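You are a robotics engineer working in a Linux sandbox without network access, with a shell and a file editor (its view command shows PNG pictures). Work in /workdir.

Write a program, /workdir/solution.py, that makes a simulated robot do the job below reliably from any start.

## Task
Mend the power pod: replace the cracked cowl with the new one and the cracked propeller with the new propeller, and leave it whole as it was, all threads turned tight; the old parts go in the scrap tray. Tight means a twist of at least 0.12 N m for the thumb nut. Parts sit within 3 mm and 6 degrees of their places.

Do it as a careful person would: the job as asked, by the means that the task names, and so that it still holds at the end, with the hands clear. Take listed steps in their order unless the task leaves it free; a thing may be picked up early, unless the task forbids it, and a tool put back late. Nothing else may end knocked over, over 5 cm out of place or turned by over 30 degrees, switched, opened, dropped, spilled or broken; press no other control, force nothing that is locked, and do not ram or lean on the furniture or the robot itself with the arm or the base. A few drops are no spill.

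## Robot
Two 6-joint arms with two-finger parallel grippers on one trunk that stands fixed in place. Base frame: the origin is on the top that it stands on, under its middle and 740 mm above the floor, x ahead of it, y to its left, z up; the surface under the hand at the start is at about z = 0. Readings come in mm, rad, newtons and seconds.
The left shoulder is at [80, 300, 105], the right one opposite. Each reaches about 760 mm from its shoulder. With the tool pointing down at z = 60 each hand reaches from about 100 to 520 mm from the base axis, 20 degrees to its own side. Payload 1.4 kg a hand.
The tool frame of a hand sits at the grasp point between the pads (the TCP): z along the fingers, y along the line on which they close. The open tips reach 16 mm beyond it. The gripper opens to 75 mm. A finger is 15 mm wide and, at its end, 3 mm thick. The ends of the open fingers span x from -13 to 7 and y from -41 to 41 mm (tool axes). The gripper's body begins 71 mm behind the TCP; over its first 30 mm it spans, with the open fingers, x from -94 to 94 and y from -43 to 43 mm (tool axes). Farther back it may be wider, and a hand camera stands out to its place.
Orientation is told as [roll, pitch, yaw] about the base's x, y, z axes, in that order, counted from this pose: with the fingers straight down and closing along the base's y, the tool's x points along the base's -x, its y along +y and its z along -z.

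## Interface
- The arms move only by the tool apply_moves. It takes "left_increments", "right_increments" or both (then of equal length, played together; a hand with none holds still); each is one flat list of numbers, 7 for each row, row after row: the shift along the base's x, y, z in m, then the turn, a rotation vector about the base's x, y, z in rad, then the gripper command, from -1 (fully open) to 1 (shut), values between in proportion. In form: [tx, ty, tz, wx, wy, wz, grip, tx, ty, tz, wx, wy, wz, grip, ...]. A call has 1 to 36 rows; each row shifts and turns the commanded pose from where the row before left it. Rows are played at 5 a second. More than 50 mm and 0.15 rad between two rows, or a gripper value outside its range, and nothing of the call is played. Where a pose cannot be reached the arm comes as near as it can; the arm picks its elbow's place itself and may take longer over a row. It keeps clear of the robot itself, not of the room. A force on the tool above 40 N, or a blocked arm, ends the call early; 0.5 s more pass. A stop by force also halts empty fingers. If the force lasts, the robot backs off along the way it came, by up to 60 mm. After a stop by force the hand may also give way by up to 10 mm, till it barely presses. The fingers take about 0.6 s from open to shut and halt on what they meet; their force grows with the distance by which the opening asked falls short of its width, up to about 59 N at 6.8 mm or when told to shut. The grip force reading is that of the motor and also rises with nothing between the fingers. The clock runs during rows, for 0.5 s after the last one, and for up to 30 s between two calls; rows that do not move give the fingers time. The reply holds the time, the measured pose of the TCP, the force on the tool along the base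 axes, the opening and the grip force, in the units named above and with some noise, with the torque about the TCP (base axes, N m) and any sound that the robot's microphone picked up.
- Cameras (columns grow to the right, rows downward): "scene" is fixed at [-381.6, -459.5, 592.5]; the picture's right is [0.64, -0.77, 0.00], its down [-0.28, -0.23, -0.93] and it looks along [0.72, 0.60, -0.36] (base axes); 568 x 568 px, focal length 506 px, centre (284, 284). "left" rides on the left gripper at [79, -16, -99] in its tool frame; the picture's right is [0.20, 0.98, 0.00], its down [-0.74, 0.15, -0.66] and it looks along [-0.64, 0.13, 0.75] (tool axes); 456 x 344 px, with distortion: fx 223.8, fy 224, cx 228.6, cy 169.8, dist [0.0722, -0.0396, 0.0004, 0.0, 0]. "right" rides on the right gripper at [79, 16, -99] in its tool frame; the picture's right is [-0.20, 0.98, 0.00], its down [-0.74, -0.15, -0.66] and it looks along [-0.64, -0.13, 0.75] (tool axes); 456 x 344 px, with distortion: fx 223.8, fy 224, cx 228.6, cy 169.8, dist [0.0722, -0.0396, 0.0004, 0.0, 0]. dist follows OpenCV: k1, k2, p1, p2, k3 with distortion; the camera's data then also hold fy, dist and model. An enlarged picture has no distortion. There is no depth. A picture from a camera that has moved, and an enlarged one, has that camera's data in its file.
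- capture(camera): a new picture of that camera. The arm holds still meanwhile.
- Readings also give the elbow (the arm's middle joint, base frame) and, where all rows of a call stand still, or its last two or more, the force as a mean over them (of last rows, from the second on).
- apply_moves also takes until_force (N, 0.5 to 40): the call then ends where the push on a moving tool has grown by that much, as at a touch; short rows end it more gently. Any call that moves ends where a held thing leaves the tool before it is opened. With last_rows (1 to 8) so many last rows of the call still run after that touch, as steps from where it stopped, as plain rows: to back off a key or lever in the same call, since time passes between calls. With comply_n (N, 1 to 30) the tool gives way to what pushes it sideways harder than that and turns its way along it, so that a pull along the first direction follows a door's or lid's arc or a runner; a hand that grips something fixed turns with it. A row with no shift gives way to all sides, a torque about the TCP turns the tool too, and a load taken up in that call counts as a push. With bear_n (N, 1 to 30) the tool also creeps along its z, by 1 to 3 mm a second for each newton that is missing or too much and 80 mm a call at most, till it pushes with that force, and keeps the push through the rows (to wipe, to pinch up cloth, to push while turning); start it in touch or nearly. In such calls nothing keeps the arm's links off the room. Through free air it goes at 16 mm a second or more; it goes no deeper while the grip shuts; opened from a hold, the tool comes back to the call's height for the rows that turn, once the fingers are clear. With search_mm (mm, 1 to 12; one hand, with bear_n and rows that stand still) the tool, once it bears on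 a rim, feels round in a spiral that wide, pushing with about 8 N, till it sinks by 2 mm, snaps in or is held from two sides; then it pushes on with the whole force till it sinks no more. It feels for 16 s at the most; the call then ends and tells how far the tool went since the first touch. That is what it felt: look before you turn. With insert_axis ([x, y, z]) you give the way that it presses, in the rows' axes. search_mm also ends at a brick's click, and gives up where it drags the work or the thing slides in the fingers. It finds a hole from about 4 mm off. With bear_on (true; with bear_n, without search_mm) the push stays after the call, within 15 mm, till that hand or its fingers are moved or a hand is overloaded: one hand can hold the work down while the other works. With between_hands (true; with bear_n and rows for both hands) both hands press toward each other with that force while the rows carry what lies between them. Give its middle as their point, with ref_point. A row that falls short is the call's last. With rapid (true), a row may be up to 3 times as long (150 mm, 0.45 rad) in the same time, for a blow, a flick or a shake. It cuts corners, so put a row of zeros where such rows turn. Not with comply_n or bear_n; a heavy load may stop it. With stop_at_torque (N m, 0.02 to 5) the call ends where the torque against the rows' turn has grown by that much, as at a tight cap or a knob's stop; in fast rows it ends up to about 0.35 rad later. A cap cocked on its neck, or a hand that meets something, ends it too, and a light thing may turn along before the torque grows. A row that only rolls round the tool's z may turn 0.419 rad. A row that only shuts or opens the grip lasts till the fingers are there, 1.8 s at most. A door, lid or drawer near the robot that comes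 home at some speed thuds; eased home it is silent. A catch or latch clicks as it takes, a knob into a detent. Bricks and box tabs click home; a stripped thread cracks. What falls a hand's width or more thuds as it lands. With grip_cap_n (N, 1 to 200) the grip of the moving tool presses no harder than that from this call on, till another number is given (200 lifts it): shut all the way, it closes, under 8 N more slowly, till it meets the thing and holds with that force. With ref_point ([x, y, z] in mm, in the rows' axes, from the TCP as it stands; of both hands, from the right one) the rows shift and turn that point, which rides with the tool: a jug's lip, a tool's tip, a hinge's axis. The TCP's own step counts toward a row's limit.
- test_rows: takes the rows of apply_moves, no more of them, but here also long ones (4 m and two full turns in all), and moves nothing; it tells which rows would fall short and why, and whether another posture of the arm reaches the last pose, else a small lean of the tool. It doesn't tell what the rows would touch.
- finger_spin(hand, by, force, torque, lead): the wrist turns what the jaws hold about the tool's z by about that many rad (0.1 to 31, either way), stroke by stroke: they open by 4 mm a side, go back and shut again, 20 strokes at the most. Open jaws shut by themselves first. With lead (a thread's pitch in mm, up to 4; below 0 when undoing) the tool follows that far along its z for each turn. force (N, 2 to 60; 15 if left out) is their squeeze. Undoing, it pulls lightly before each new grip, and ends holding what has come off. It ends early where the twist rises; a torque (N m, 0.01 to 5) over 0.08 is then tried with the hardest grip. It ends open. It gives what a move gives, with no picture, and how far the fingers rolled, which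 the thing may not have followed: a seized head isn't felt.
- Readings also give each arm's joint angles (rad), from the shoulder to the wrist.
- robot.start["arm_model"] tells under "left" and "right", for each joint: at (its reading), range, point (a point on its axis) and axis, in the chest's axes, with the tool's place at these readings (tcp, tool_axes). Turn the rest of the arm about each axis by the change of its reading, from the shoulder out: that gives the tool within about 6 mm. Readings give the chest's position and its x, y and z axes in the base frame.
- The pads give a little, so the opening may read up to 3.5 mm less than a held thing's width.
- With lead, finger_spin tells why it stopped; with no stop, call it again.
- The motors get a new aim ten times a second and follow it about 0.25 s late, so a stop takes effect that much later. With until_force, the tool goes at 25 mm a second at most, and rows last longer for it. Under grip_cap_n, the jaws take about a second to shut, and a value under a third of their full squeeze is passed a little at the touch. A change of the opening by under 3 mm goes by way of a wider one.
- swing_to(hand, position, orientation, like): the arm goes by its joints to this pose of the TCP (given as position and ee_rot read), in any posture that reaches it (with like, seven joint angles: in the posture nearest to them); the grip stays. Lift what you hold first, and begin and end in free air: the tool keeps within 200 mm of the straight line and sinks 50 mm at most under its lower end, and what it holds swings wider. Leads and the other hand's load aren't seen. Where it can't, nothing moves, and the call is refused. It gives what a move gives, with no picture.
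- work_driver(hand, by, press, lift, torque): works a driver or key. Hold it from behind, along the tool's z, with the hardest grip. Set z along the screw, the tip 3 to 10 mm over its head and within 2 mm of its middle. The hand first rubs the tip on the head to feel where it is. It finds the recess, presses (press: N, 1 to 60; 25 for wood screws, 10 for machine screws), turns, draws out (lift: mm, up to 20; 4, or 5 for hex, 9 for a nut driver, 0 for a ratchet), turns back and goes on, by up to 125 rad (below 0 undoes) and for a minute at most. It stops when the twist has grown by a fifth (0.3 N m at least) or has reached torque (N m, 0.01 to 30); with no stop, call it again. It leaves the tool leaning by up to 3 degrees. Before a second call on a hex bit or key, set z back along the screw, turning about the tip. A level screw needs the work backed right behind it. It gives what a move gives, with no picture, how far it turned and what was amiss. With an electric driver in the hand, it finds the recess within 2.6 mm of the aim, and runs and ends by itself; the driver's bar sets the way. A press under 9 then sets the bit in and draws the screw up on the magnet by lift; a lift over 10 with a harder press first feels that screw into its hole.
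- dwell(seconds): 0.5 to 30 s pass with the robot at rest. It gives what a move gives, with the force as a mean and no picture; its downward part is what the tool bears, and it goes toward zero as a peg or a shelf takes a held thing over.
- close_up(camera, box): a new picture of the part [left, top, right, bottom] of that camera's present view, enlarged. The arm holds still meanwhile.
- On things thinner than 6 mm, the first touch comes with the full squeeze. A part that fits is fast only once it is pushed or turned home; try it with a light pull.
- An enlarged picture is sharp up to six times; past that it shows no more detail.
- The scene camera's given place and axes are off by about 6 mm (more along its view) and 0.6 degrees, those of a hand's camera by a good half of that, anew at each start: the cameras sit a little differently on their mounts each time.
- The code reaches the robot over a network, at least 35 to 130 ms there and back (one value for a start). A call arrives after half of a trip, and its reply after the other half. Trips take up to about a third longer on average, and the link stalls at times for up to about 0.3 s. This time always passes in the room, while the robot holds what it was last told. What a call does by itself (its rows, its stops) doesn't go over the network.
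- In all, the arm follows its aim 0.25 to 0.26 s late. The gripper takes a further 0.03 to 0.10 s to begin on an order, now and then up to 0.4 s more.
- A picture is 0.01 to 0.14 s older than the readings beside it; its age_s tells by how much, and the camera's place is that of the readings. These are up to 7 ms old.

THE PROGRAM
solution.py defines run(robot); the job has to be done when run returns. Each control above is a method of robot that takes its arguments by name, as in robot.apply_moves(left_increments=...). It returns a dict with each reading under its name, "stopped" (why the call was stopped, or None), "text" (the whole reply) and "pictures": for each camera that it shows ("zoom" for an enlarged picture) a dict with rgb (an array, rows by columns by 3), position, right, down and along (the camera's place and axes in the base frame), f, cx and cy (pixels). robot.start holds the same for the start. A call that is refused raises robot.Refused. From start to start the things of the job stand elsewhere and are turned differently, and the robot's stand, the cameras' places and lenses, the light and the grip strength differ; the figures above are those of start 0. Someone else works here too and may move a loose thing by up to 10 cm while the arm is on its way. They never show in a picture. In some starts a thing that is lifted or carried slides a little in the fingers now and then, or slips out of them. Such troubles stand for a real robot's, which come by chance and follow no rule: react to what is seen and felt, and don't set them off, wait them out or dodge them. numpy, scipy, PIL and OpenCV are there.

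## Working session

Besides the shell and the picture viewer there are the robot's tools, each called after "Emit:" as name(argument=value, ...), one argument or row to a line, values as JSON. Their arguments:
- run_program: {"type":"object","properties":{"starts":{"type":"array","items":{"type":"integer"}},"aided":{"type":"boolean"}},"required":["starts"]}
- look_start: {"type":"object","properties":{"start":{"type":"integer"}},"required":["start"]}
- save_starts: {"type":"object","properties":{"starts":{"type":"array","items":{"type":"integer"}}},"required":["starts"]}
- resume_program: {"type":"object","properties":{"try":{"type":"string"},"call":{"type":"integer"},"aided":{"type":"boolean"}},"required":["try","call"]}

Start 0 reads:
time_s: 0.0
left_position: [397.4, 296.4, 117.7]
left_ee_rot: [-0.007, 0.021, 0.0]
left_force: [1.1, 0.0, 0.5]
left_torque: [0.02, 0.03, 0.02]
left_finger_gap: 75.0
left_gripper_force: 0.1
left_joint angles: [0.007, 0.45, 0.0, 1.304, 1.408, 1.564, 0.007]
left_elbow: [195.9, 301.3, 341.7]
right_position: [398.1, -296.4, 118.9]
right_ee_rot: [0.005, 0.033, -0.002]
right_force: [0.1, 0.8, 0.5]
right_torque: [0.01, -0.03, 0.02]
right_finger_gap: 74.8
right_gripper_force: 0.1
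right_joint angles: [0.007, 0.464, 0.0, 1.281, 1.429, 1.566, 0.007]
right_elbow: [196.8, -299.0, 340.0]
chest position: [0.1, -0.0, 105.4]
chest axes: [[1.0, 0.0, 0.0], [0.0, 1.0, 0.0], [0.0, 0.0, 1.0]]
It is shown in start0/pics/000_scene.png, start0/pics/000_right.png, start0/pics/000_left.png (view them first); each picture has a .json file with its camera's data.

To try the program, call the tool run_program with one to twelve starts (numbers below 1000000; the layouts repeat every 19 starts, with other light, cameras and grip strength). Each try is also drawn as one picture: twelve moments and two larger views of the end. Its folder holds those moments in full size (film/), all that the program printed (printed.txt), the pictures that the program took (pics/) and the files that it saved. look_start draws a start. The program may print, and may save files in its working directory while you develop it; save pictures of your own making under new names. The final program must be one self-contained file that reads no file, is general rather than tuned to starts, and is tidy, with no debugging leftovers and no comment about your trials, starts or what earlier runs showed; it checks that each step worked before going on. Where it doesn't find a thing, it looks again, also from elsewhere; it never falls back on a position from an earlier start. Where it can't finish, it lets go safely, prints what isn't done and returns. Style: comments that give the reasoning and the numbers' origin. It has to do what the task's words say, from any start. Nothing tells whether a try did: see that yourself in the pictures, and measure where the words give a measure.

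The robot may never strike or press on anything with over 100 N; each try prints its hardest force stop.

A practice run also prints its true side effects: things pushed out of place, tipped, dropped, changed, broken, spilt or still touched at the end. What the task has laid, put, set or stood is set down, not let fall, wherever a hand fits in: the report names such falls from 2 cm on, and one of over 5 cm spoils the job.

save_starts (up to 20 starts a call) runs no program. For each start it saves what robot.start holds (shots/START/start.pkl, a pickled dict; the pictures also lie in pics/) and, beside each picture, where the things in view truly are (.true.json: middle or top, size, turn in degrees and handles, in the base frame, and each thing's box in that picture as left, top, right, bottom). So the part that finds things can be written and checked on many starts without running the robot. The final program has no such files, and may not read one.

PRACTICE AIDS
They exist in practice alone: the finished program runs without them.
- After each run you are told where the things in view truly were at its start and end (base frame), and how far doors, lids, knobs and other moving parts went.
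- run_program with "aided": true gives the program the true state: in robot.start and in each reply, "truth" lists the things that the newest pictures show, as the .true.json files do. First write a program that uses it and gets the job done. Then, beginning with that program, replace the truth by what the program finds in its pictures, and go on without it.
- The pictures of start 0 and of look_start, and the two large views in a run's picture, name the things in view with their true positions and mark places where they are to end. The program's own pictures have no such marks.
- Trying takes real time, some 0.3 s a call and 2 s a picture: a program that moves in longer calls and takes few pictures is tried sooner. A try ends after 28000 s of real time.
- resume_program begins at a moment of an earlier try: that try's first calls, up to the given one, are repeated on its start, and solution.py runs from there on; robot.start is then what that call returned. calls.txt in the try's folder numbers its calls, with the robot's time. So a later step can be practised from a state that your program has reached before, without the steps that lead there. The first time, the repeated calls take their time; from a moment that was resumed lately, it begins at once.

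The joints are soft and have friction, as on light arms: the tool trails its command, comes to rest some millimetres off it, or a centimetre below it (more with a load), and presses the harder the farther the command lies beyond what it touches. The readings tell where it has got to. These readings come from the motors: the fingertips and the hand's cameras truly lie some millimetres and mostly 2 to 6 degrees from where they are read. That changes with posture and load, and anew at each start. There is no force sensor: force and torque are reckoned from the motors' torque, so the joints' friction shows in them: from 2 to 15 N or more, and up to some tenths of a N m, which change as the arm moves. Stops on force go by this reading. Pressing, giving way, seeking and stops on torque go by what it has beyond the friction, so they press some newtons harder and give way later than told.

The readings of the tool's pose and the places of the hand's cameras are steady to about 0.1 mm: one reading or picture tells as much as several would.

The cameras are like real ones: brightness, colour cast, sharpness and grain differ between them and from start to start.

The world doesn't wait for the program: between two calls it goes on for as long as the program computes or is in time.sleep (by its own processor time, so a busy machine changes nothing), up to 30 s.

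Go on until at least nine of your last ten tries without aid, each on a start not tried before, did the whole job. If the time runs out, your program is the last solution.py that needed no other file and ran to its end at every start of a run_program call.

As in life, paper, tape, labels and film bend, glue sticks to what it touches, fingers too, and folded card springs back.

```bash
cd /workdir; ls -laR . | head -50; cat start0/pics/*.json; nproc; free -g; python3 -c "import numpy, scipy, cv2, PIL; print(numpy.__version__, scipy.__version__, cv2.__version__, PIL.__version__)"; python3 --version; pip list 2>/dev/null
```

```text
.:
total 16
drwxr-xr-x  4 agent agent 4096 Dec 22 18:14 .
drwxr-xr-x 22 root  root  4096 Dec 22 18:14 ..
drwxr-xr-x  2 agent agent 4096 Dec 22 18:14 pics
drwxr-xr-x  3 agent agent 4096 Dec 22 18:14 start0

./pics:
total 8
drwxr-xr-x 2 agent agent 4096 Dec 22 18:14 .
drwxr-xr-x 4 agent agent 4096 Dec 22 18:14 ..

./start0:
total 12
drwxr-xr-x 3 agent agent 4096 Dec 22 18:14 .
drwxr-xr-x 4 agent agent 4096 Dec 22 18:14 ..
drwxr-xr-x 2 agent agent 4096 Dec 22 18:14 pics

./start0/pics:
total 840
drwxr-xr-x 2 agent agent   4096 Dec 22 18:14 .
drwxr-xr-x 3 agent agent   4096 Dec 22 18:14 ..
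-rw-r--r-- 1 agent agent    271 Jan  1  1970 000_left.json
-rw-r--r-- 1 agent agent 197230 Jan  1  1970 000_left.png
-rw-r--r-- 1 agent agent    273 Jan  1  1970 000_right.json
-rw-r--r-- 1 agent agent 207102 Jan  1  1970 000_right.png
-rw-r--r-- 1 agent agent    195 Jan  1  1970 000_scene.json
-rw-r--r-- 1 agent agent 429560 Jan  1  1970 000_scene.png
{"position": [320.2, 281.5, 218.9], "right": [-0.2049, 0.9788, -0.0027], "down": [0.7517, 0.1592, 0.6401], "along": [0.6269, 0.1291, -0.7683], "f": 223.8, "cx": 228.6, "cy": 169.8, "fy": 224.0, "dist": [0.0722, -0.0396, 0.0004, 0.0, 0], "model": "radial", "age_s": 0.025}{"position": [322.0, -279.9, 220.6], "right": [0.2027, 0.9792, -0.0014], "down": [0.7594, -0.1563, 0.6315], "along": [0.6182, -0.1291, -0.7754], "f": 223.8, "cx": 228.6, "cy": 169.8, "fy": 224.0, "dist": [0.0722, -0.0396, 0.0004, 0.0, 0], "model": "radial", "age_s": 0.025}{"position": [-381.6, -459.5, 592.5], "right": [0.6404, -0.768, 0.0], "down": [-0.276, -0.2301, -0.9332], "along": [0.7167, 0.5976, -0.3594], "f": 505.8, "cx": 284.0, "cy": 284.0, "age_s": 0.112}2
               total        used        free      shared  buff/cache   available
Mem:               3           0           3           0           0           3
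Swap:              0           0           0
2.3.5 1.16.1 4.12.0 12.3.0
Python 3.13.15
```

View /workdir/start0/pics/000_scene.png

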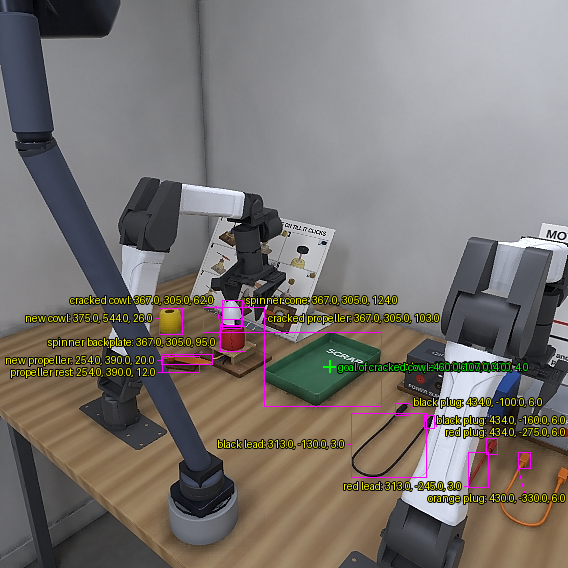

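View /workdir/start0/pics/000_right.png

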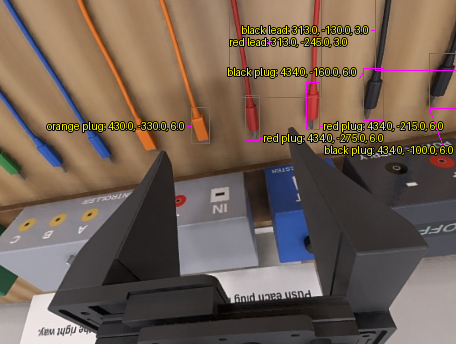

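View /workdir/start0/pics/000_left.png

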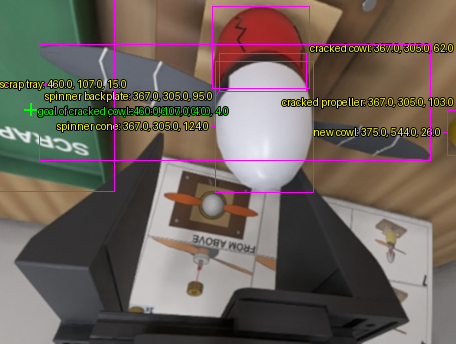

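Emit:
save_starts(
  starts=[0,1,2,3,4,5,6,7,8,9,10,11,12,13,14,15,16,17,18],
)

```text
shots/0: start.pkl, pics/000_scene.true.json, pics/000_right.true.json, pics/000_left.true.json
shots/1: start.pkl, pics/000_scene.true.json, pics/000_right.true.json, pics/000_left.true.json
shots/2: start.pkl, pics/000_scene.true.json, pics/000_right.true.json, pics/000_left.true.json
shots/3: start.pkl, pics/000_scene.true.json, pics/000_right.true.json, pics/000_left.true.json
shots/4: start.pkl, pics/000_scene.true.json, pics/000_right.true.json, pics/000_left.true.json
shots/5: start.pkl, pics/000_scene.true.json, pics/000_right.true.json, pics/000_left.true.json
shots/6: start.pkl, pics/000_scene.true.json, pics/000_right.true.json, pics/000_left.true.json
shots/7: start.pkl, pics/000_scene.true.json, pics/000_right.true.json, pics/000_left.true.json
shots/8: start.pkl, pics/000_scene.true.json, pics/000_right.true.json, pics/000_left.true.json
shots/9: start.pkl, pics/000_scene.true.json, pics/000_right.true.json, pics/000_left.true.json
shots/10: start.pkl, pics/000_scene.true.json, pics/000_right.true.json, pics/000_left.true.json
shots/11: start.pkl, pics/000_scene.true.json, pics/000_right.true.json, pics/000_left.true.json
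shots/12: start.pkl, pics/000_scene.true.json, pics/000_right.true.json, pics/000_left.true.json
shots/13: start.pkl, pics/000_scene.true.json, pics/000_right.true.json, pics/000_left.true.json
shots/14: start.pkl, pics/000_scene.true.json, pics/000_right.true.json, pics/000_left.true.json
shots/15: start.pkl, pics/000_scene.true.json, pics/000_right.true.json, pics/000_left.true.json
shots/16: start.pkl, pics/000_scene.true.json, pics/000_right.true.json, pics/000_left.true.json
shots/17: start.pkl, pics/000_scene.true.json, pics/000_right.true.json, pics/000_left.true.json
shots/18: start.pkl, pics/000_scene.true.json, pics/000_right.true.json, pics/000_left.true.json
```

```bash
cd /workdir; ls -R shots/0; cat shots/0/pics/000_scene.true.json; echo; cat shots/0/pics/000_left.true.json; python3 -c "
import pickle
d=pickle.load(open('shots/0/start.pkl','rb'))
for k,v in d.items():
    if k=='pictures':
        for c,p in v.items(): print(c,{a:(b if a!='rgb' else b.shape) for a,b in p.items()})
    else: print(k,':',v)
"
```

```text
shots/0:
pics
start.pkl

shots/0/pics:
000_left.json
000_left.png
000_left.true.json
000_right.json
000_right.png
000_right.true.json
000_scene.json
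000_scene.png
000_scene.true.json
{"time_s": 0.0, "things": [{"name": "new cowl", "centre": [375.0, 544.0, 26.0], "size": [57.0, 57.0, 51.0], "yaw": -18.0, "tilt": 0, "foot_top_z": [0.0, 51.0], "box": [159, 308, 182, 334]}, {"name": "spinner backplate", "centre": [367.0, 305.0, 95.0], "size": [46.0, 46.0, 8.0], "yaw": -90.0, "tilt": 0, "foot_top_z": [91.0, 99.0], "box": [222, 319, 241, 328]}, {"name": "new propeller", "centre": [254.0, 390.0, 20.0], "size": [196.0, 19.0, 9.0], "yaw": -63.0, "tilt": 0, "foot_top_z": [15.0, 24.0], "box": [161, 354, 212, 364]}, {"name": "spinner cone", "centre": [367.0, 305.0, 124.0], "size": [45.0, 46.0, 50.0], "yaw": -90.0, "tilt": 0, "foot_top_z": [99.0, 149.0], "box": [222, 300, 242, 325]}, {"name": "cracked cowl", "centre": [367.0, 305.0, 62.0], "size": [57.0, 57.0, 51.0], "yaw": -90.0, "tilt": 0, "foot_top_z": [36.0, 87.0], "box": [220, 326, 245, 351]}, {"name": "cracked propeller", "centre": [367.0, 305.0, 103.0], "size": [196.0, 19.0, 9.0], "yaw": -90.0, "tilt": 0, "foot_top_z": [99.0, 108.0], "box": [203, 307, 264, 332]}, {"name": "scrap", "top": [460.0, 107.0, 4.0], "size": [144.0, 244.0], "yaw": -91.0}, {"name": "red plug", "centre": [434.0, -275.0, 6.0], "size": [11.0, 11.0, 50.0], "yaw": -90.0, "tilt": 90, "foot_top_z": [0.0, 11.0], "box": [486, 438, 497, 454]}, {"name": "orange plug", "centre": [430.0, -330.0, 6.0], "size": [12.0, 12.0, 42.0], "yaw": -90.0, "tilt": 90, "foot_top_z": [0.0, 12.0], "box": [518, 452, 530, 468]}, {"name": "red plug", "centre": [434.0, -215.0, 6.0], "size": [11.0, 11.0, 50.0], "yaw": -90.0, "tilt": 90, "foot_top_z": [0.0, 11.0]}, {"name": "red lead", "centre": [313.0, -245.0, 3.0], "corners": [[236.0, -265.0, 2.0], [411.0, -275.0, 6.0], [411.0, -215.0, 6.0], [236.0, -225.0, 2.0]], "top_z": 6.0, "box":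 [468, 452, 488, 487]}, {"name": "black plug", "centre": [434.0, -160.0, 6.0], "size": [11.0, 11.0, 50.0], "yaw": -90.0, "tilt": 90, "foot_top_z": [0.0, 11.0], "box": [424, 415, 434, 428]}, {"name": "propeller rest", "centre": [254.0, 390.0, 12.0], "size": [120.0, 32.0, 23.0], "yaw": -63.0, "tilt": 0, "foot_top_z": [0.0, 23.0], "box": [162, 356, 199, 372]}, {"name": "black lead", "centre": [313.0, -130.0, 3.0], "corners": [[236.0, -150.0, 2.0], [411.0, -160.0, 6.0], [411.0, -100.0, 6.0], [236.0, -110.0, 2.0]], "top_z": 6.0, "box": [351, 413, 426, 477]}, {"name": "scrap tray", "centre": [460.0, 107.0, 15.0], "size": [150.0, 250.0, 30.0], "yaw": -91.0, "tilt": 0, "foot_top_z": [0.0, 30.0], "box": [264, 332, 381, 406]}, {"name": "black plug", "centre": [434.0, -100.0, 6.0], "size": [11.0, 11.0, 50.0], "yaw": -90.0, "tilt": 90, "foot_top_z": [0.0, 11.0], "box": [395, 403, 409, 415]}]}
{"time_s": 0.0, "things": [{"name": "new cowl", "centre": [375.0, 544.0, 26.0], "size": [57.0, 57.0, 51.0], "yaw": -18.0, "tilt": 0, "foot_top_z": [0.0, 51.0], "box": [447, 110, 464, 155]}, {"name": "spinner backplate", "centre": [367.0, 305.0, 95.0], "size": [46.0, 46.0, 8.0], "yaw": -90.0, "tilt": 0, "foot_top_z": [91.0, 99.0], "box": [219, 53, 306, 91]}, {"name": "new propeller", "centre": [254.0, 390.0, 20.0], "size": [196.0, 19.0, 9.0], "yaw": -63.0, "tilt": 0, "foot_top_z": [15.0, 24.0]}, {"name": "spinner cone", "centre": [367.0, 305.0, 124.0], "size": [45.0, 46.0, 50.0], "yaw": -90.0, "tilt": 0, "foot_top_z": [99.0, 149.0], "box": [215, 61, 313, 192]}, {"name": "cracked cowl", "centre": [367.0, 305.0, 62.0], "size": [57.0, 57.0, 51.0], "yaw": -90.0, "tilt": 0, "foot_top_z": [36.0, 87.0], "box": [212, 6, 309, 88]}, {"name": "cracked propeller", "centre": [367.0, 305.0, 103.0], "size": [196.0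, 19.0, 9.0], "yaw": -90.0, "tilt": 0, "foot_top_z": [99.0, 108.0], "box": [39, 44, 430, 160]}, {"name": "scrap", "top": [460.0, 107.0, 4.0], "size": [144.0, 244.0], "yaw": -91.0}, {"name": "red plug", "centre": [434.0, -275.0, 6.0], "size": [11.0, 11.0, 50.0], "yaw": -90.0, "tilt": 90, "foot_top_z": [0.0, 11.0]}, {"name": "orange plug", "centre": [430.0, -330.0, 6.0], "size": [12.0, 12.0, 42.0], "yaw": -90.0, "tilt": 90, "foot_top_z": [0.0, 12.0]}, {"name": "red plug", "centre": [434.0, -215.0, 6.0], "size": [11.0, 11.0, 50.0], "yaw": -90.0, "tilt": 90, "foot_top_z": [0.0, 11.0]}, {"name": "red lead", "centre": [313.0, -245.0, 3.0], "corners": [[236.0, -265.0, 2.0], [411.0, -275.0, 6.0], [411.0, -215.0, 6.0], [236.0, -225.0, 2.0]], "top_z": 6.0}, {"name": "black plug", "centre": [434.0, -160.0, 6.0], "size": [11.0, 11.0, 50.0], "yaw": -90.0, "tilt": 90, "foot_top_z": [0.0, 11.0]}, {"name": "propeller rest", "centre": [254.0, 390.0, 12.0], "size": [120.0, 32.0, 23.0], "yaw": -63.0, "tilt": 0, "foot_top_z": [0.0, 23.0]}, {"name": "black lead", "centre": [313.0, -130.0, 3.0], "corners": [[236.0, -150.0, 2.0], [411.0, -160.0, 6.0], [411.0, -100.0, 6.0], [236.0, -110.0, 2.0]], "top_z": 6.0}, {"name": "scrap tray", "centre": [460.0, 107.0, 15.0], "size": [150.0, 250.0, 30.0], "yaw": -91.0, "tilt": 0, "foot_top_z": [0.0, 30.0], "box": [-7, -10, 114, 191]}, {"name": "black plug", "centre": [434.0, -100.0, 6.0], "size": [11.0, 11.0, 50.0], "yaw": -90.0, "tilt": 90, "foot_top_z": [0.0, 11.0]}]}stopped : None
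text : time_s: 0.0
left_position: [397.4, 296.4, 117.7]
left_ee_rot: [-0.007, 0.021, 0.0]
left_force: [1.1, 0.0, 0.5]
left_torque: [0.02, 0.03, 0.02]
left_finger_gap: 75.0
left_gripper_force: 0.1
left_joint angles: [0.007, 0.45, 0.0, 1.304, 1.408, 1.564, 0.007]
left_elbow: [195.9, 301.3, 341.7]
right_position: [398.1, -296.4, 118.9]
right_ee_rot: [0.005, 0.033, -0.002]
right_force: [0.1, 0.8, 0.5]
right_torque: [0.01, -0.03, 0.02]
right_finger_gap: 74.8
right_gripper_force: 0.1
right_joint angles: [0.007, 0.464, 0.0, 1.281, 1.429, 1.566, 0.007]
right_elbow: [196.8, -299.0, 340.0]
chest position: [0.1, -0.0, 105.4]
chest axes: [[1.0, 0.0, 0.0], [0.0, 1.0, 0.0], [0.0, 0.0, 1.0]]
time_s : 0.0
left_position : [397.4, 296.4, 117.7]
left_ee_rot : [-0.007, 0.021, 0.0]
left_force : [1.1, 0.0, 0.5]
left_torque : [0.02, 0.03, 0.02]
left_finger_gap : 75.0
left_gripper_force : 0.1
left_joint angles : [0.007, 0.45, 0.0, 1.304, 1.408, 1.564, 0.007]
left_elbow : [195.9, 301.3, 341.7]
right_position : [398.1, -296.4, 118.9]
right_ee_rot : [0.005, 0.033, -0.002]
right_force : [0.1, 0.8, 0.5]
right_torque : [0.01, -0.03, 0.02]
right_finger_gap : 74.8
right_gripper_force : 0.1
right_joint angles : [0.007, 0.464, 0.0, 1.281, 1.429, 1.566, 0.007]
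right_elbow : [196.8, -299.0, 340.0]
chest position : [0.1, -0.0, 105.4]
chest axes : [[1.0, 0.0, 0.0], [0.0, 1.0, 0.0], [0.0, 0.0, 1.0]]
scene {'position': array([-381.6, -459.5,  592.5]), 'right': array([ 0.6404, -0.768 ,  0.    ]), 'down': array([-0.276 , -0.2301, -0.9332]), 'along': array([ 0.7167,  0.5976, -0.3594]), 'f': 505.8, 'cx': 284.0, 'cy': 284.0, 'age_s': 0.112, 'rgb': (568, 568, 3)}
right {'position': array([ 322. , -279.9,  220.6]), 'right': array([ 0.2027,  0.9792, -0.0014]), 'down': array([ 0.7594, -0.1563,  0.6315]), 'along': array([ 0.6182, -0.1291, -0.7754]), 'f': 223.8, 'cx': 228.6, 'cy': 169.8, 'fy': 224.0, 'dist': array([ 0.0722, -0.0396,  0.0004,  0.    ,  0.    ]), 'model': 'radial', 'age_s': 0.025, 'rgb': (344, 456, 3)}
left {'position': array([320.2, 281.5, 218.9]), 'right': array([-0.2049,  0.9788, -0.0027]), 'down': array([0.7517, 0.1592, 0.6401]), 'along': array([ 0.6269,  0.1291, -0.7683]), 'f': 223.8, 'cx': 228.6, 'cy': 169.8, 'fy': 224.0, 'dist': array([ 0.0722, -0.0396,  0.0004,  0.    ,  0.    ]), 'model': 'radial', 'age_s': 0.025, 'rgb': (344, 456, 3)}
arm_model : {'left': {'at': [0.00646, 0.44995, 0.0, 1.30446, 1.40848, 1.56347, 0.00698], 'range': [[-2.58309, 3.01942], [-1.53589, 2.05949], [0.0, 0.0], [0.03491, 3.05433], [-1.53589, 1.53589], [0.03491, 3.10669], [-2.05949, 2.05949]], 'point': [[60.0, 300.0, -40.9], [80.0, 299.8, 0.0], [80.0, 299.8, 0.0], [194.8, 299.1, 237.8], [446.6, 297.5, 252.0], [484.6, 297.3, 177.2], [444.3, 297.3, 142.8]], 'axis': [[0.0, 0.0, -1.0], [0.0064, 1.0, 0.0], [0.0, 0.0, 0.0], [0.0064, 1.0, 0.0], [0.0064, 1.0, 0.0], [0.9998, -0.0064, -0.0214], [0.0214, 0.0072, 0.9997]], 'slides': [False, False, False, False, False, False, False], 'tcp': [397.5, 296.3, 12.7], 'tool_axes': [[-0.9998, -0.0005, 0.0214], [-0.0006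, 1.0, -0.0071], [-0.0214, -0.0072, -0.9997]]}, 'right': {'at': [0.00681, 0.46408, 0.0, 1.2816, 1.4289, 1.56539, 0.00785], 'range': [[-2.58309, 3.01942], [-1.53589, 2.05949], [0.0, 0.0], [0.03491, 3.05433], [-1.53589, 1.53589], [0.03491, 3.10669], [-2.05949, 2.05949]], 'point': [[60.0, -300.0, -40.9], [80.0, -299.8, 0.0], [80.0, -299.8, 0.0], [198.2, -299.0, 236.1], [449.9, -297.3, 252.6], [486.9, -297.1, 177.3], [446.3, -297.2, 143.3]], 'axis': [[0.0, 0.0, 1.0], [-0.0069, 1.0, 0.0], [0.0, 0.0, 0.0], [-0.0069, 1.0, 0.0], [-0.0069, 1.0, 0.0], [-0.9994, -0.0069, 0.0329], [-0.033, 0.0051, -0.9994]], 'slides': [False, False, False, False, False, False, False], 'tcp': [398.0, -296.4, 13.9], 'tool_axes': [[-0.9995, 0.0009, 0.033], [0.0011, 1.0, 0.0051], [-0.033, 0.0051, -0.9994]]}}
```

```bash
cd /workdir; python3 -c "
import json,pickle
import numpy as np
from PIL import Image
for s in range(19):
    t=json.load(open(f'shots/{s}/pics/000_scene.true.json'))['things']
    d=pickle.load(open(f'shots/{s}/start.pkl','rb'))
    print(s, d['left_position'], d['right_position'], d['pictures']['scene']['position'],d['pictures']['scene']['f'], d['pictures']['left']['f'],d['pictures']['left']['rgb'].shape)
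    for x in t:
        if 'plug' in x['name'] or 'lead' in x['name'] or x['name']=='scrap': continue
        print('    ',x['name'],x.get('centre'),x.get('size'),x.get('yaw'))
ims=[Image.fromarray(pickle.load(open(f'shots/{s}/start.pkl','rb'))['pictures']['scene']['rgb']) for s in range(19)]
for k in range(0,19,6):
    W=Image.new('RGB',(568*3,568*2))
    for i,im in enumerate(ims[k:k+6]): W.paste(im,((i%3)*568,(i//3)*568))
    W.save(f'/tmp/sc{k}.png')
ims=[Image.fromarray(pickle.load(open(f'shots/{s}/start.pkl','rb'))['pictures']['left']['rgb']) for s in range(19)]
W=Image.new('RGB',(456*4,344*5))
for i,im in enumerate(ims): W.paste(im,((i%4)*456,(i//4)*344))
W.save('/tmp/left.png')
"
```

```text
0 [397.4, 296.4, 117.7] [398.1, -296.4, 118.9] [-381.6 -459.5  592.5] 505.8 223.8 (344, 456, 3)
     new cowl [375.0, 544.0, 26.0] [57.0, 57.0, 51.0] -18.0
     spinner backplate [367.0, 305.0, 95.0] [46.0, 46.0, 8.0] -90.0
     new propeller [254.0, 390.0, 20.0] [196.0, 19.0, 9.0] -63.0
     spinner cone [367.0, 305.0, 124.0] [45.0, 46.0, 50.0] -90.0
     cracked cowl [367.0, 305.0, 62.0] [57.0, 57.0, 51.0] -90.0
     cracked propeller [367.0, 305.0, 103.0] [196.0, 19.0, 9.0] -90.0
     propeller rest [254.0, 390.0, 12.0] [120.0, 32.0, 23.0] -63.0
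     scrap tray [460.0, 107.0, 15.0] [150.0, 250.0, 30.0] -91.0
1 [398.3, 296.2, 124.0] [398.4, -296.2, 124.9] [ -33.   661.5 1010.2] 566.5 223.8 (344, 456, 3)
     new cowl [417.0, 441.0, 26.0] [57.0, 57.0, 51.0] -155.0
     spinner backplate [367.0, 305.0, 95.0] [46.0, 46.0, 8.0] -90.0
     new propeller [253.0, 534.0, 20.0] [196.0, 19.0, 9.0] -77.0
     spinner cone [367.0, 305.0, 124.0] [45.0, 46.0, 50.0] -90.0
     cracked cowl [367.0, 305.0, 62.0] [57.0, 57.0, 51.0] -90.0
     cracked propeller [367.0, 305.0, 103.0] [196.0, 19.0, 9.0] -90.0
     scrap tray [483.0, 133.0, 15.0] [150.0, 250.0, 30.0] -98.0
     leaflet [657.0, 460.0, 133.0] [420.0, 193.0, 265.0] -93.0
2 [398.8, 296.6, 111.3] [398.4, -295.9, 119.0] [-582.1 -507.3 1524.2] 780.3 223.8 (344, 456, 3)
     new cowl [313.0, 605.0, 26.0] [57.0, 57.0, 51.0] -71.0
     spinner backplate [367.0, 305.0, 95.0] [46.0, 46.0, 8.0] -90.0
     new propeller [430.0, 502.0, 20.0] [196.0, 19.0, 9.0] -90.0
     spinner cone [367.0, 305.0, 124.0] [45.0, 46.0, 50.0] -90.0
     cracked cowl [367.0, 305.0, 62.0] [57.0, 57.0, 51.0] -90.0
     cracked propeller [367.0, 305.0, 103.0] [196.0, 19.0, 9.0] -90.0
     scrap tray [373.0, 104.0, 15.0] [150.0, 250.0, 30.0] -97.0
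     propeller rest [430.0, 502.0, 12.0] [120.0, 32.0, 23.0] -90.0
3 [399.0, 299.5, 101.8] [399.6, -296.1, 124.7] [ -664.4 -1207.1   475.9] 780.3 223.8 (344, 456, 3)
     new cowl [409.0, 413.0, 26.0] [57.0, 57.0, 51.0] -55.0
     spinner backplate [367.0, 305.0, 95.0] [46.0, 46.0, 8.0] -90.0
     new propeller [357.0, 554.0, 20.0] [196.0, 19.0, 9.0] -128.0
     spinner cone [367.0, 305.0, 124.0] [45.0, 46.0, 50.0] -90.0
     cracked cowl [367.0, 305.0, 62.0] [57.0, 57.0, 51.0] -90.0
     cracked propeller [367.0, 305.0, 103.0] [196.0, 19.0, 9.0] -90.0
     scrap tray [402.0, 112.0, 15.0] [150.0, 250.0, 30.0] -113.0
     leaflet [624.0, 468.0, 133.0] [420.0, 193.0, 265.0] -89.0
4 [398.1, 298.3, 112.8] [399.4, -296.5, 119.0] [-365.  -484.4  493.3] 456.3 223.8 (344, 456, 3)
     spinner backplate [367.0, 305.0, 95.0] [46.0, 46.0, 8.0] -90.0
     new propeller [342.0, 523.0, 20.0] [196.0, 19.0, 9.0] -109.0
     spinner cone [367.0, 305.0, 124.0] [45.0, 46.0, 50.0] -90.0
     cracked cowl [367.0, 305.0, 62.0] [57.0, 57.0, 51.0] -90.0
     cracked propeller [367.0, 305.0, 103.0] [196.0, 19.0, 9.0] -90.0
     scrap tray [458.0, 98.0, 15.0] [150.0, 250.0, 30.0] -91.0
     leaflet [612.0, 419.0, 133.0] [420.0, 193.0, 265.0] -92.0
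     propeller rest [342.0, 523.0, 12.0] [120.0, 32.0, 23.0] -109.0
5 [399.4, 296.5, 109.0] [397.8, -296.7, 126.7] [-643.5 -642.2  826.4] 762.0 223.8 (344, 456, 3)
     new cowl [229.0, 68.0, 26.0] [57.0, 57.0, 51.0] -41.0
     spinner backplate [317.0, 55.0, 95.0] [46.0, 46.0, 8.0] -90.0
     new propeller [232.0, 280.0, 20.0] [196.0, 19.0, 9.0] -73.0
     spinner cone [317.0, 55.0, 124.0] [45.0, 46.0, 50.0] -90.0
     cracked cowl [317.0, 55.0, 62.0] [57.0, 57.0, 51.0] -90.0
     cracked propeller [317.0, 55.0, 103.0] [196.0, 19.0, 9.0] -90.0
     leaflet [532.0, 209.0, 133.0] [420.0, 193.0, 265.0] -99.0
     scrap tray [261.0, -240.0, 15.0] [150.0, 250.0, 30.0] -93.0
     propeller rest [232.0, 280.0, 12.0] [120.0, 32.0, 23.0] -73.0
6 [398.3, 299.2, 105.3] [400.3, -296.1, 115.9] [-596.  -825.9 1365.5] 780.3 223.8 (344, 456, 3)
     new cowl [378.0, 476.0, 26.0] [57.0, 57.0, 51.0] 68.0
     spinner backplate [367.0, 305.0, 95.0] [46.0, 46.0, 8.0] -90.0
     new propeller [248.0, 444.0, 20.0] [196.0, 19.0, 9.0] -114.0
     spinner cone [367.0, 305.0, 124.0] [45.0, 46.0, 50.0] -90.0
     cracked cowl [367.0, 305.0, 62.0] [57.0, 57.0, 51.0] -90.0
     cracked propeller [367.0, 305.0, 103.0] [196.0, 19.0, 9.0] -90.0
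     leaflet [590.0, 379.0, 133.0] [420.0, 193.0, 265.0] -91.0
     scrap tray [296.0, 142.0, 15.0] [150.0, 250.0, 30.0] -104.0
7 [396.9, 296.8, 111.9] [399.1, -296.9, 118.9] [-106.2   40.   621.1] 222.4 223.8 (344, 456, 3)
     new cowl [429.0, 411.0, 26.0] [57.0, 57.0, 51.0] -46.0
     spinner backplate [367.0, 305.0, 95.0] [46.0, 46.0, 8.0] -90.0
     new propeller [213.0, 448.0, 20.0] [196.0, 19.0, 9.0] -101.0
     spinner cone [367.0, 305.0, 124.0] [45.0, 46.0, 50.0] -90.0
     cracked cowl [367.0, 305.0, 62.0] [57.0, 57.0, 51.0] -90.0
     cracked propeller [367.0, 305.0, 103.0] [196.0, 19.0, 9.0] -90.0
     scrap tray [337.0, 127.0, 15.0] [150.0, 250.0, 30.0] -115.0
     propeller rest [213.0, 448.0, 12.0] [120.0, 32.0, 23.0] -101.0
8 [188.4, 627.8, 110.1] [399.2, -297.0, 119.2] [-505.3 -669.5  866.4] 674.9 223.8 (344, 456, 3)
     new cowl [369.0, 439.0, 26.0] [57.0, 57.0, 51.0] 21.0
     spinner backplate [367.0, 305.0, 95.0] [46.0, 46.0, 8.0] -90.0
     new propeller [211.0, 425.0, 20.0] [196.0, 19.0, 9.0] -65.0
     spinner cone [367.0, 305.0, 124.0] [45.0, 46.0, 50.0] -90.0
     cracked cowl [367.0, 305.0, 62.0] [57.0, 57.0, 51.0] -90.0
     cracked propeller [367.0, 305.0, 103.0] [196.0, 19.0, 9.0] -90.0
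     propeller rest [211.0, 425.0, 12.0] [120.0, 32.0, 23.0] -65.0
     wiring chart [699.0, -435.0, 173.0] [420.0, 148.0, 347.0] -90.0
9 [397.1, 296.0, 125.2] [395.5, -296.1, 126.2] [-496.1 -916.6  498.3] 707.9 223.8 (344, 456, 3)
     new cowl [377.0, 411.0, 26.0] [57.0, 57.0, 51.0] -103.0
     spinner backplate [367.0, 305.0, 95.0] [46.0, 46.0, 8.0] -90.0
     new propeller [214.0, 495.0, 20.0] [196.0, 19.0, 9.0] -63.0
     spinner cone [367.0, 305.0, 124.0] [45.0, 46.0, 50.0] -90.0
     cracked cowl [367.0, 305.0, 62.0] [57.0, 57.0, 51.0] -90.0
     cracked propeller [367.0, 305.0, 103.0] [196.0, 19.0, 9.0] -90.0
     scrap tray [388.0, 106.0, 15.0] [150.0, 250.0, 30.0] -87.0
     leaflet [631.0, 427.0, 133.0] [420.0, 193.0, 265.0] -86.0
10 [398.6, 296.7, 101.9] [399.1, -296.3, 118.9] [ -32.7  705.4 1047.7] 611.4 223.8 (344, 456, 3)
     new cowl [253.0, 505.0, 26.0] [57.0, 57.0, 51.0] 21.0
     spinner backplate [367.0, 305.0, 95.0] [46.0, 46.0, 8.0] -90.0
     new propeller [413.0, 542.0, 20.0] [196.0, 19.0, 9.0] -68.0
     spinner cone [367.0, 305.0, 124.0] [45.0, 46.0, 50.0] -90.0
     cracked cowl [367.0, 305.0, 62.0] [57.0, 57.0, 51.0] -90.0
     cracked propeller [367.0, 305.0, 103.0] [196.0, 19.0, 9.0] -90.0
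     scrap tray [367.0, 76.0, 15.0] [150.0, 250.0, 30.0] -89.0
     propeller rest [413.0, 542.0, 12.0] [120.0, 32.0, 23.0] -68.0
     leaflet [639.0, 508.0, 133.0] [420.0, 193.0, 265.0] -92.0
11 [398.0, 296.7, 109.9] [400.1, -297.0, 117.1] [  27.3 -595.3  858.4] 671.8 223.8 (344, 456, 3)
     new cowl [421.0, 177.0, 26.0] [57.0, 57.0, 51.0] 29.0
     spinner backplate [317.0, 55.0, 95.0] [46.0, 46.0, 8.0] -90.0
     new propeller [169.0, 185.0, 20.0] [196.0, 19.0, 9.0] -82.0
     spinner cone [317.0, 55.0, 124.0] [45.0, 46.0, 50.0] -90.0
     cracked cowl [317.0, 55.0, 62.0] [57.0, 57.0, 51.0] -90.0
     cracked propeller [317.0, 55.0, 103.0] [196.0, 19.0, 9.0] -90.0
     scrap tray [412.0, -228.0, 15.0] [150.0, 250.0, 30.0] -87.0
     leaflet [616.0, 135.0, 133.0] [420.0, 193.0, 265.0] -90.0
     propeller rest [169.0, 185.0, 12.0] [120.0, 32.0, 23.0] -82.0
12 [398.3, 297.1, 110.8] [398.1, -296.3, 118.6] [-197.4 -687.2  462.2] 528.3 223.8 (344, 456, 3)
     new cowl [380.0, 541.0, 26.0] [57.0, 57.0, 51.0] -22.0
     spinner backplate [367.0, 305.0, 95.0] [46.0, 46.0, 8.0] -90.0
     new propeller [210.0, 493.0, 20.0] [196.0, 19.0, 9.0] -82.0
     spinner cone [367.0, 305.0, 124.0] [45.0, 46.0, 50.0] -90.0
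     cracked cowl [367.0, 305.0, 62.0] [57.0, 57.0, 51.0] -90.0
     cracked propeller [367.0, 305.0, 103.0] [196.0, 19.0, 9.0] -90.0
     scrap tray [334.0, 134.0, 15.0] [150.0, 250.0, 30.0] -78.0
     leaflet [621.0, 396.0, 133.0] [420.0, 193.0, 265.0] -98.0
13 [396.0, 298.1, 111.4] [399.1, -296.0, 118.9] [-441.3 -545.  1080.5] 780.3 223.8 (344, 456, 3)
     new cowl [493.0, 418.0, 26.0] [57.0, 57.0, 51.0] 83.0
     spinner backplate [367.0, 305.0, 95.0] [46.0, 46.0, 8.0] -90.0
     new propeller [310.0, 446.0, 20.0] [196.0, 19.0, 9.0] -121.0
     spinner cone [367.0, 305.0, 124.0] [45.0, 46.0, 50.0] -90.0
     cracked cowl [367.0, 305.0, 62.0] [57.0, 57.0, 51.0] -90.0
     cracked propeller [367.0, 305.0, 103.0] [196.0, 19.0, 9.0] -90.0
     propeller rest [310.0, 446.0, 12.0] [120.0, 32.0, 23.0] -121.0
     scrap tray [398.0, 99.0, 15.0] [150.0, 250.0, 30.0] -90.0
14 [398.1, 296.2, 111.1] [398.3, -296.8, 118.7] [-179.5 -655.3  466.5] 505.4 223.8 (344, 456, 3)
     new cowl [330.0, 566.0, 26.0] [57.0, 57.0, 51.0] 44.0
     spinner backplate [367.0, 305.0, 95.0] [46.0, 46.0, 8.0] -90.0
     new propeller [202.0, 483.0, 20.0] [196.0, 19.0, 9.0] -117.0
     spinner cone [367.0, 305.0, 124.0] [45.0, 46.0, 50.0] -90.0
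     cracked cowl [367.0, 305.0, 62.0] [57.0, 57.0, 51.0] -90.0
     cracked propeller [367.0, 305.0, 103.0] [196.0, 19.0, 9.0] -90.0
     scrap tray [330.0, 135.0, 15.0] [150.0, 250.0, 30.0] -79.0
     leaflet [630.0, 369.0, 133.0] [420.0, 193.0, 265.0] -90.0
15 [398.3, 296.0, 111.7] [398.9, -296.7, 119.0] [-150.5 -257.8  907.5] 727.0 223.8 (344, 456, 3)
     new cowl [228.0, 103.0, 26.0] [57.0, 57.0, 51.0] 145.0
     spinner backplate [317.0, 55.0, 95.0] [46.0, 46.0, 8.0] -90.0
     new propeller [265.0, 308.0, 20.0] [196.0, 19.0, 9.0] -63.0
     spinner cone [317.0, 55.0, 124.0] [45.0, 46.0, 50.0] -90.0
     cracked cowl [317.0, 55.0, 62.0] [57.0, 57.0, 51.0] -90.0
     cracked propeller [317.0, 55.0, 103.0] [196.0, 19.0, 9.0] -90.0
     scrap tray [418.0, -213.0, 15.0] [150.0, 250.0, 30.0] -96.0
     propeller rest [265.0, 308.0, 12.0] [120.0, 32.0, 23.0] -63.0
     leaflet [536.0, 123.0, 133.0] [420.0, 193.0, 265.0] -98.0
16 [397.8, 296.3, 111.8] [398.5, -296.5, 117.9] [-182.3 -573.3  669.5] 639.5 223.8 (344, 456, 3)
     new cowl [171.0, 159.0, 26.0] [57.0, 57.0, 51.0] 32.0
     spinner backplate [317.0, 55.0, 95.0] [46.0, 46.0, 8.0] -90.0
     new propeller [314.0, 237.0, 20.0] [196.0, 19.0, 9.0] -76.0
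     spinner cone [317.0, 55.0, 124.0] [45.0, 46.0, 50.0] -90.0
     cracked cowl [317.0, 55.0, 62.0] [57.0, 57.0, 51.0] -90.0
     cracked propeller [317.0, 55.0, 103.0] [196.0, 19.0, 9.0] -90.0
     propeller rest [314.0, 237.0, 12.0] [120.0, 32.0, 23.0] -76.0
     scrap tray [440.0, -196.0, 15.0] [150.0, 250.0, 30.0] -82.0
     leaflet [539.0, 141.0, 133.0] [420.0, 193.0, 265.0] -93.0
17 [399.1, 296.8, 121.7] [394.9, -296.8, 124.3] [-437.9 -368.2  682.6] 662.2 223.8 (344, 456, 3)
     new cowl [134.0, 106.0, 26.0] [57.0, 57.0, 51.0] 39.0
     spinner backplate [317.0, 55.0, 95.0] [46.0, 46.0, 8.0] -90.0
     new propeller [299.0, 303.0, 20.0] [196.0, 19.0, 9.0] -106.0
     spinner cone [317.0, 55.0, 124.0] [45.0, 46.0, 50.0] -90.0
     cracked cowl [317.0, 55.0, 62.0] [57.0, 57.0, 51.0] -90.0
     cracked propeller [317.0, 55.0, 103.0] [196.0, 19.0, 9.0] -90.0
     propeller rest [299.0, 303.0, 12.0] [120.0, 32.0, 23.0] -106.0
     scrap tray [390.0, -194.0, 15.0] [150.0, 250.0, 30.0] -77.0
     leaflet [539.0, 200.0, 133.0] [420.0, 193.0, 265.0] -104.0
18 [397.5, 296.0, 104.5] [401.3, -296.5, 116.9] [-579.4 -962.6 1182.6] 780.3 223.8 (344, 456, 3)
     new cowl [318.0, 161.0, 26.0] [57.0, 57.0, 51.0] 104.0
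     spinner backplate [317.0, 55.0, 95.0] [46.0, 46.0, 8.0] -90.0
     new propeller [191.0, 164.0, 20.0] [196.0, 19.0, 9.0] -62.0
     spinner cone [317.0, 55.0, 124.0] [45.0, 46.0, 50.0] -90.0
     cracked cowl [317.0, 55.0, 62.0] [57.0, 57.0, 51.0] -90.0
     cracked propeller [317.0, 55.0, 103.0] [196.0, 19.0, 9.0] -90.0
     scrap tray [417.0, -208.0, 15.0] [150.0, 250.0, 30.0] -84.0
     leaflet [555.0, 127.0, 133.0] [420.0, 193.0, 265.0] -87.0
     propeller rest [191.0, 164.0, 12.0] [120.0, 32.0, 23.0] -62.0
```

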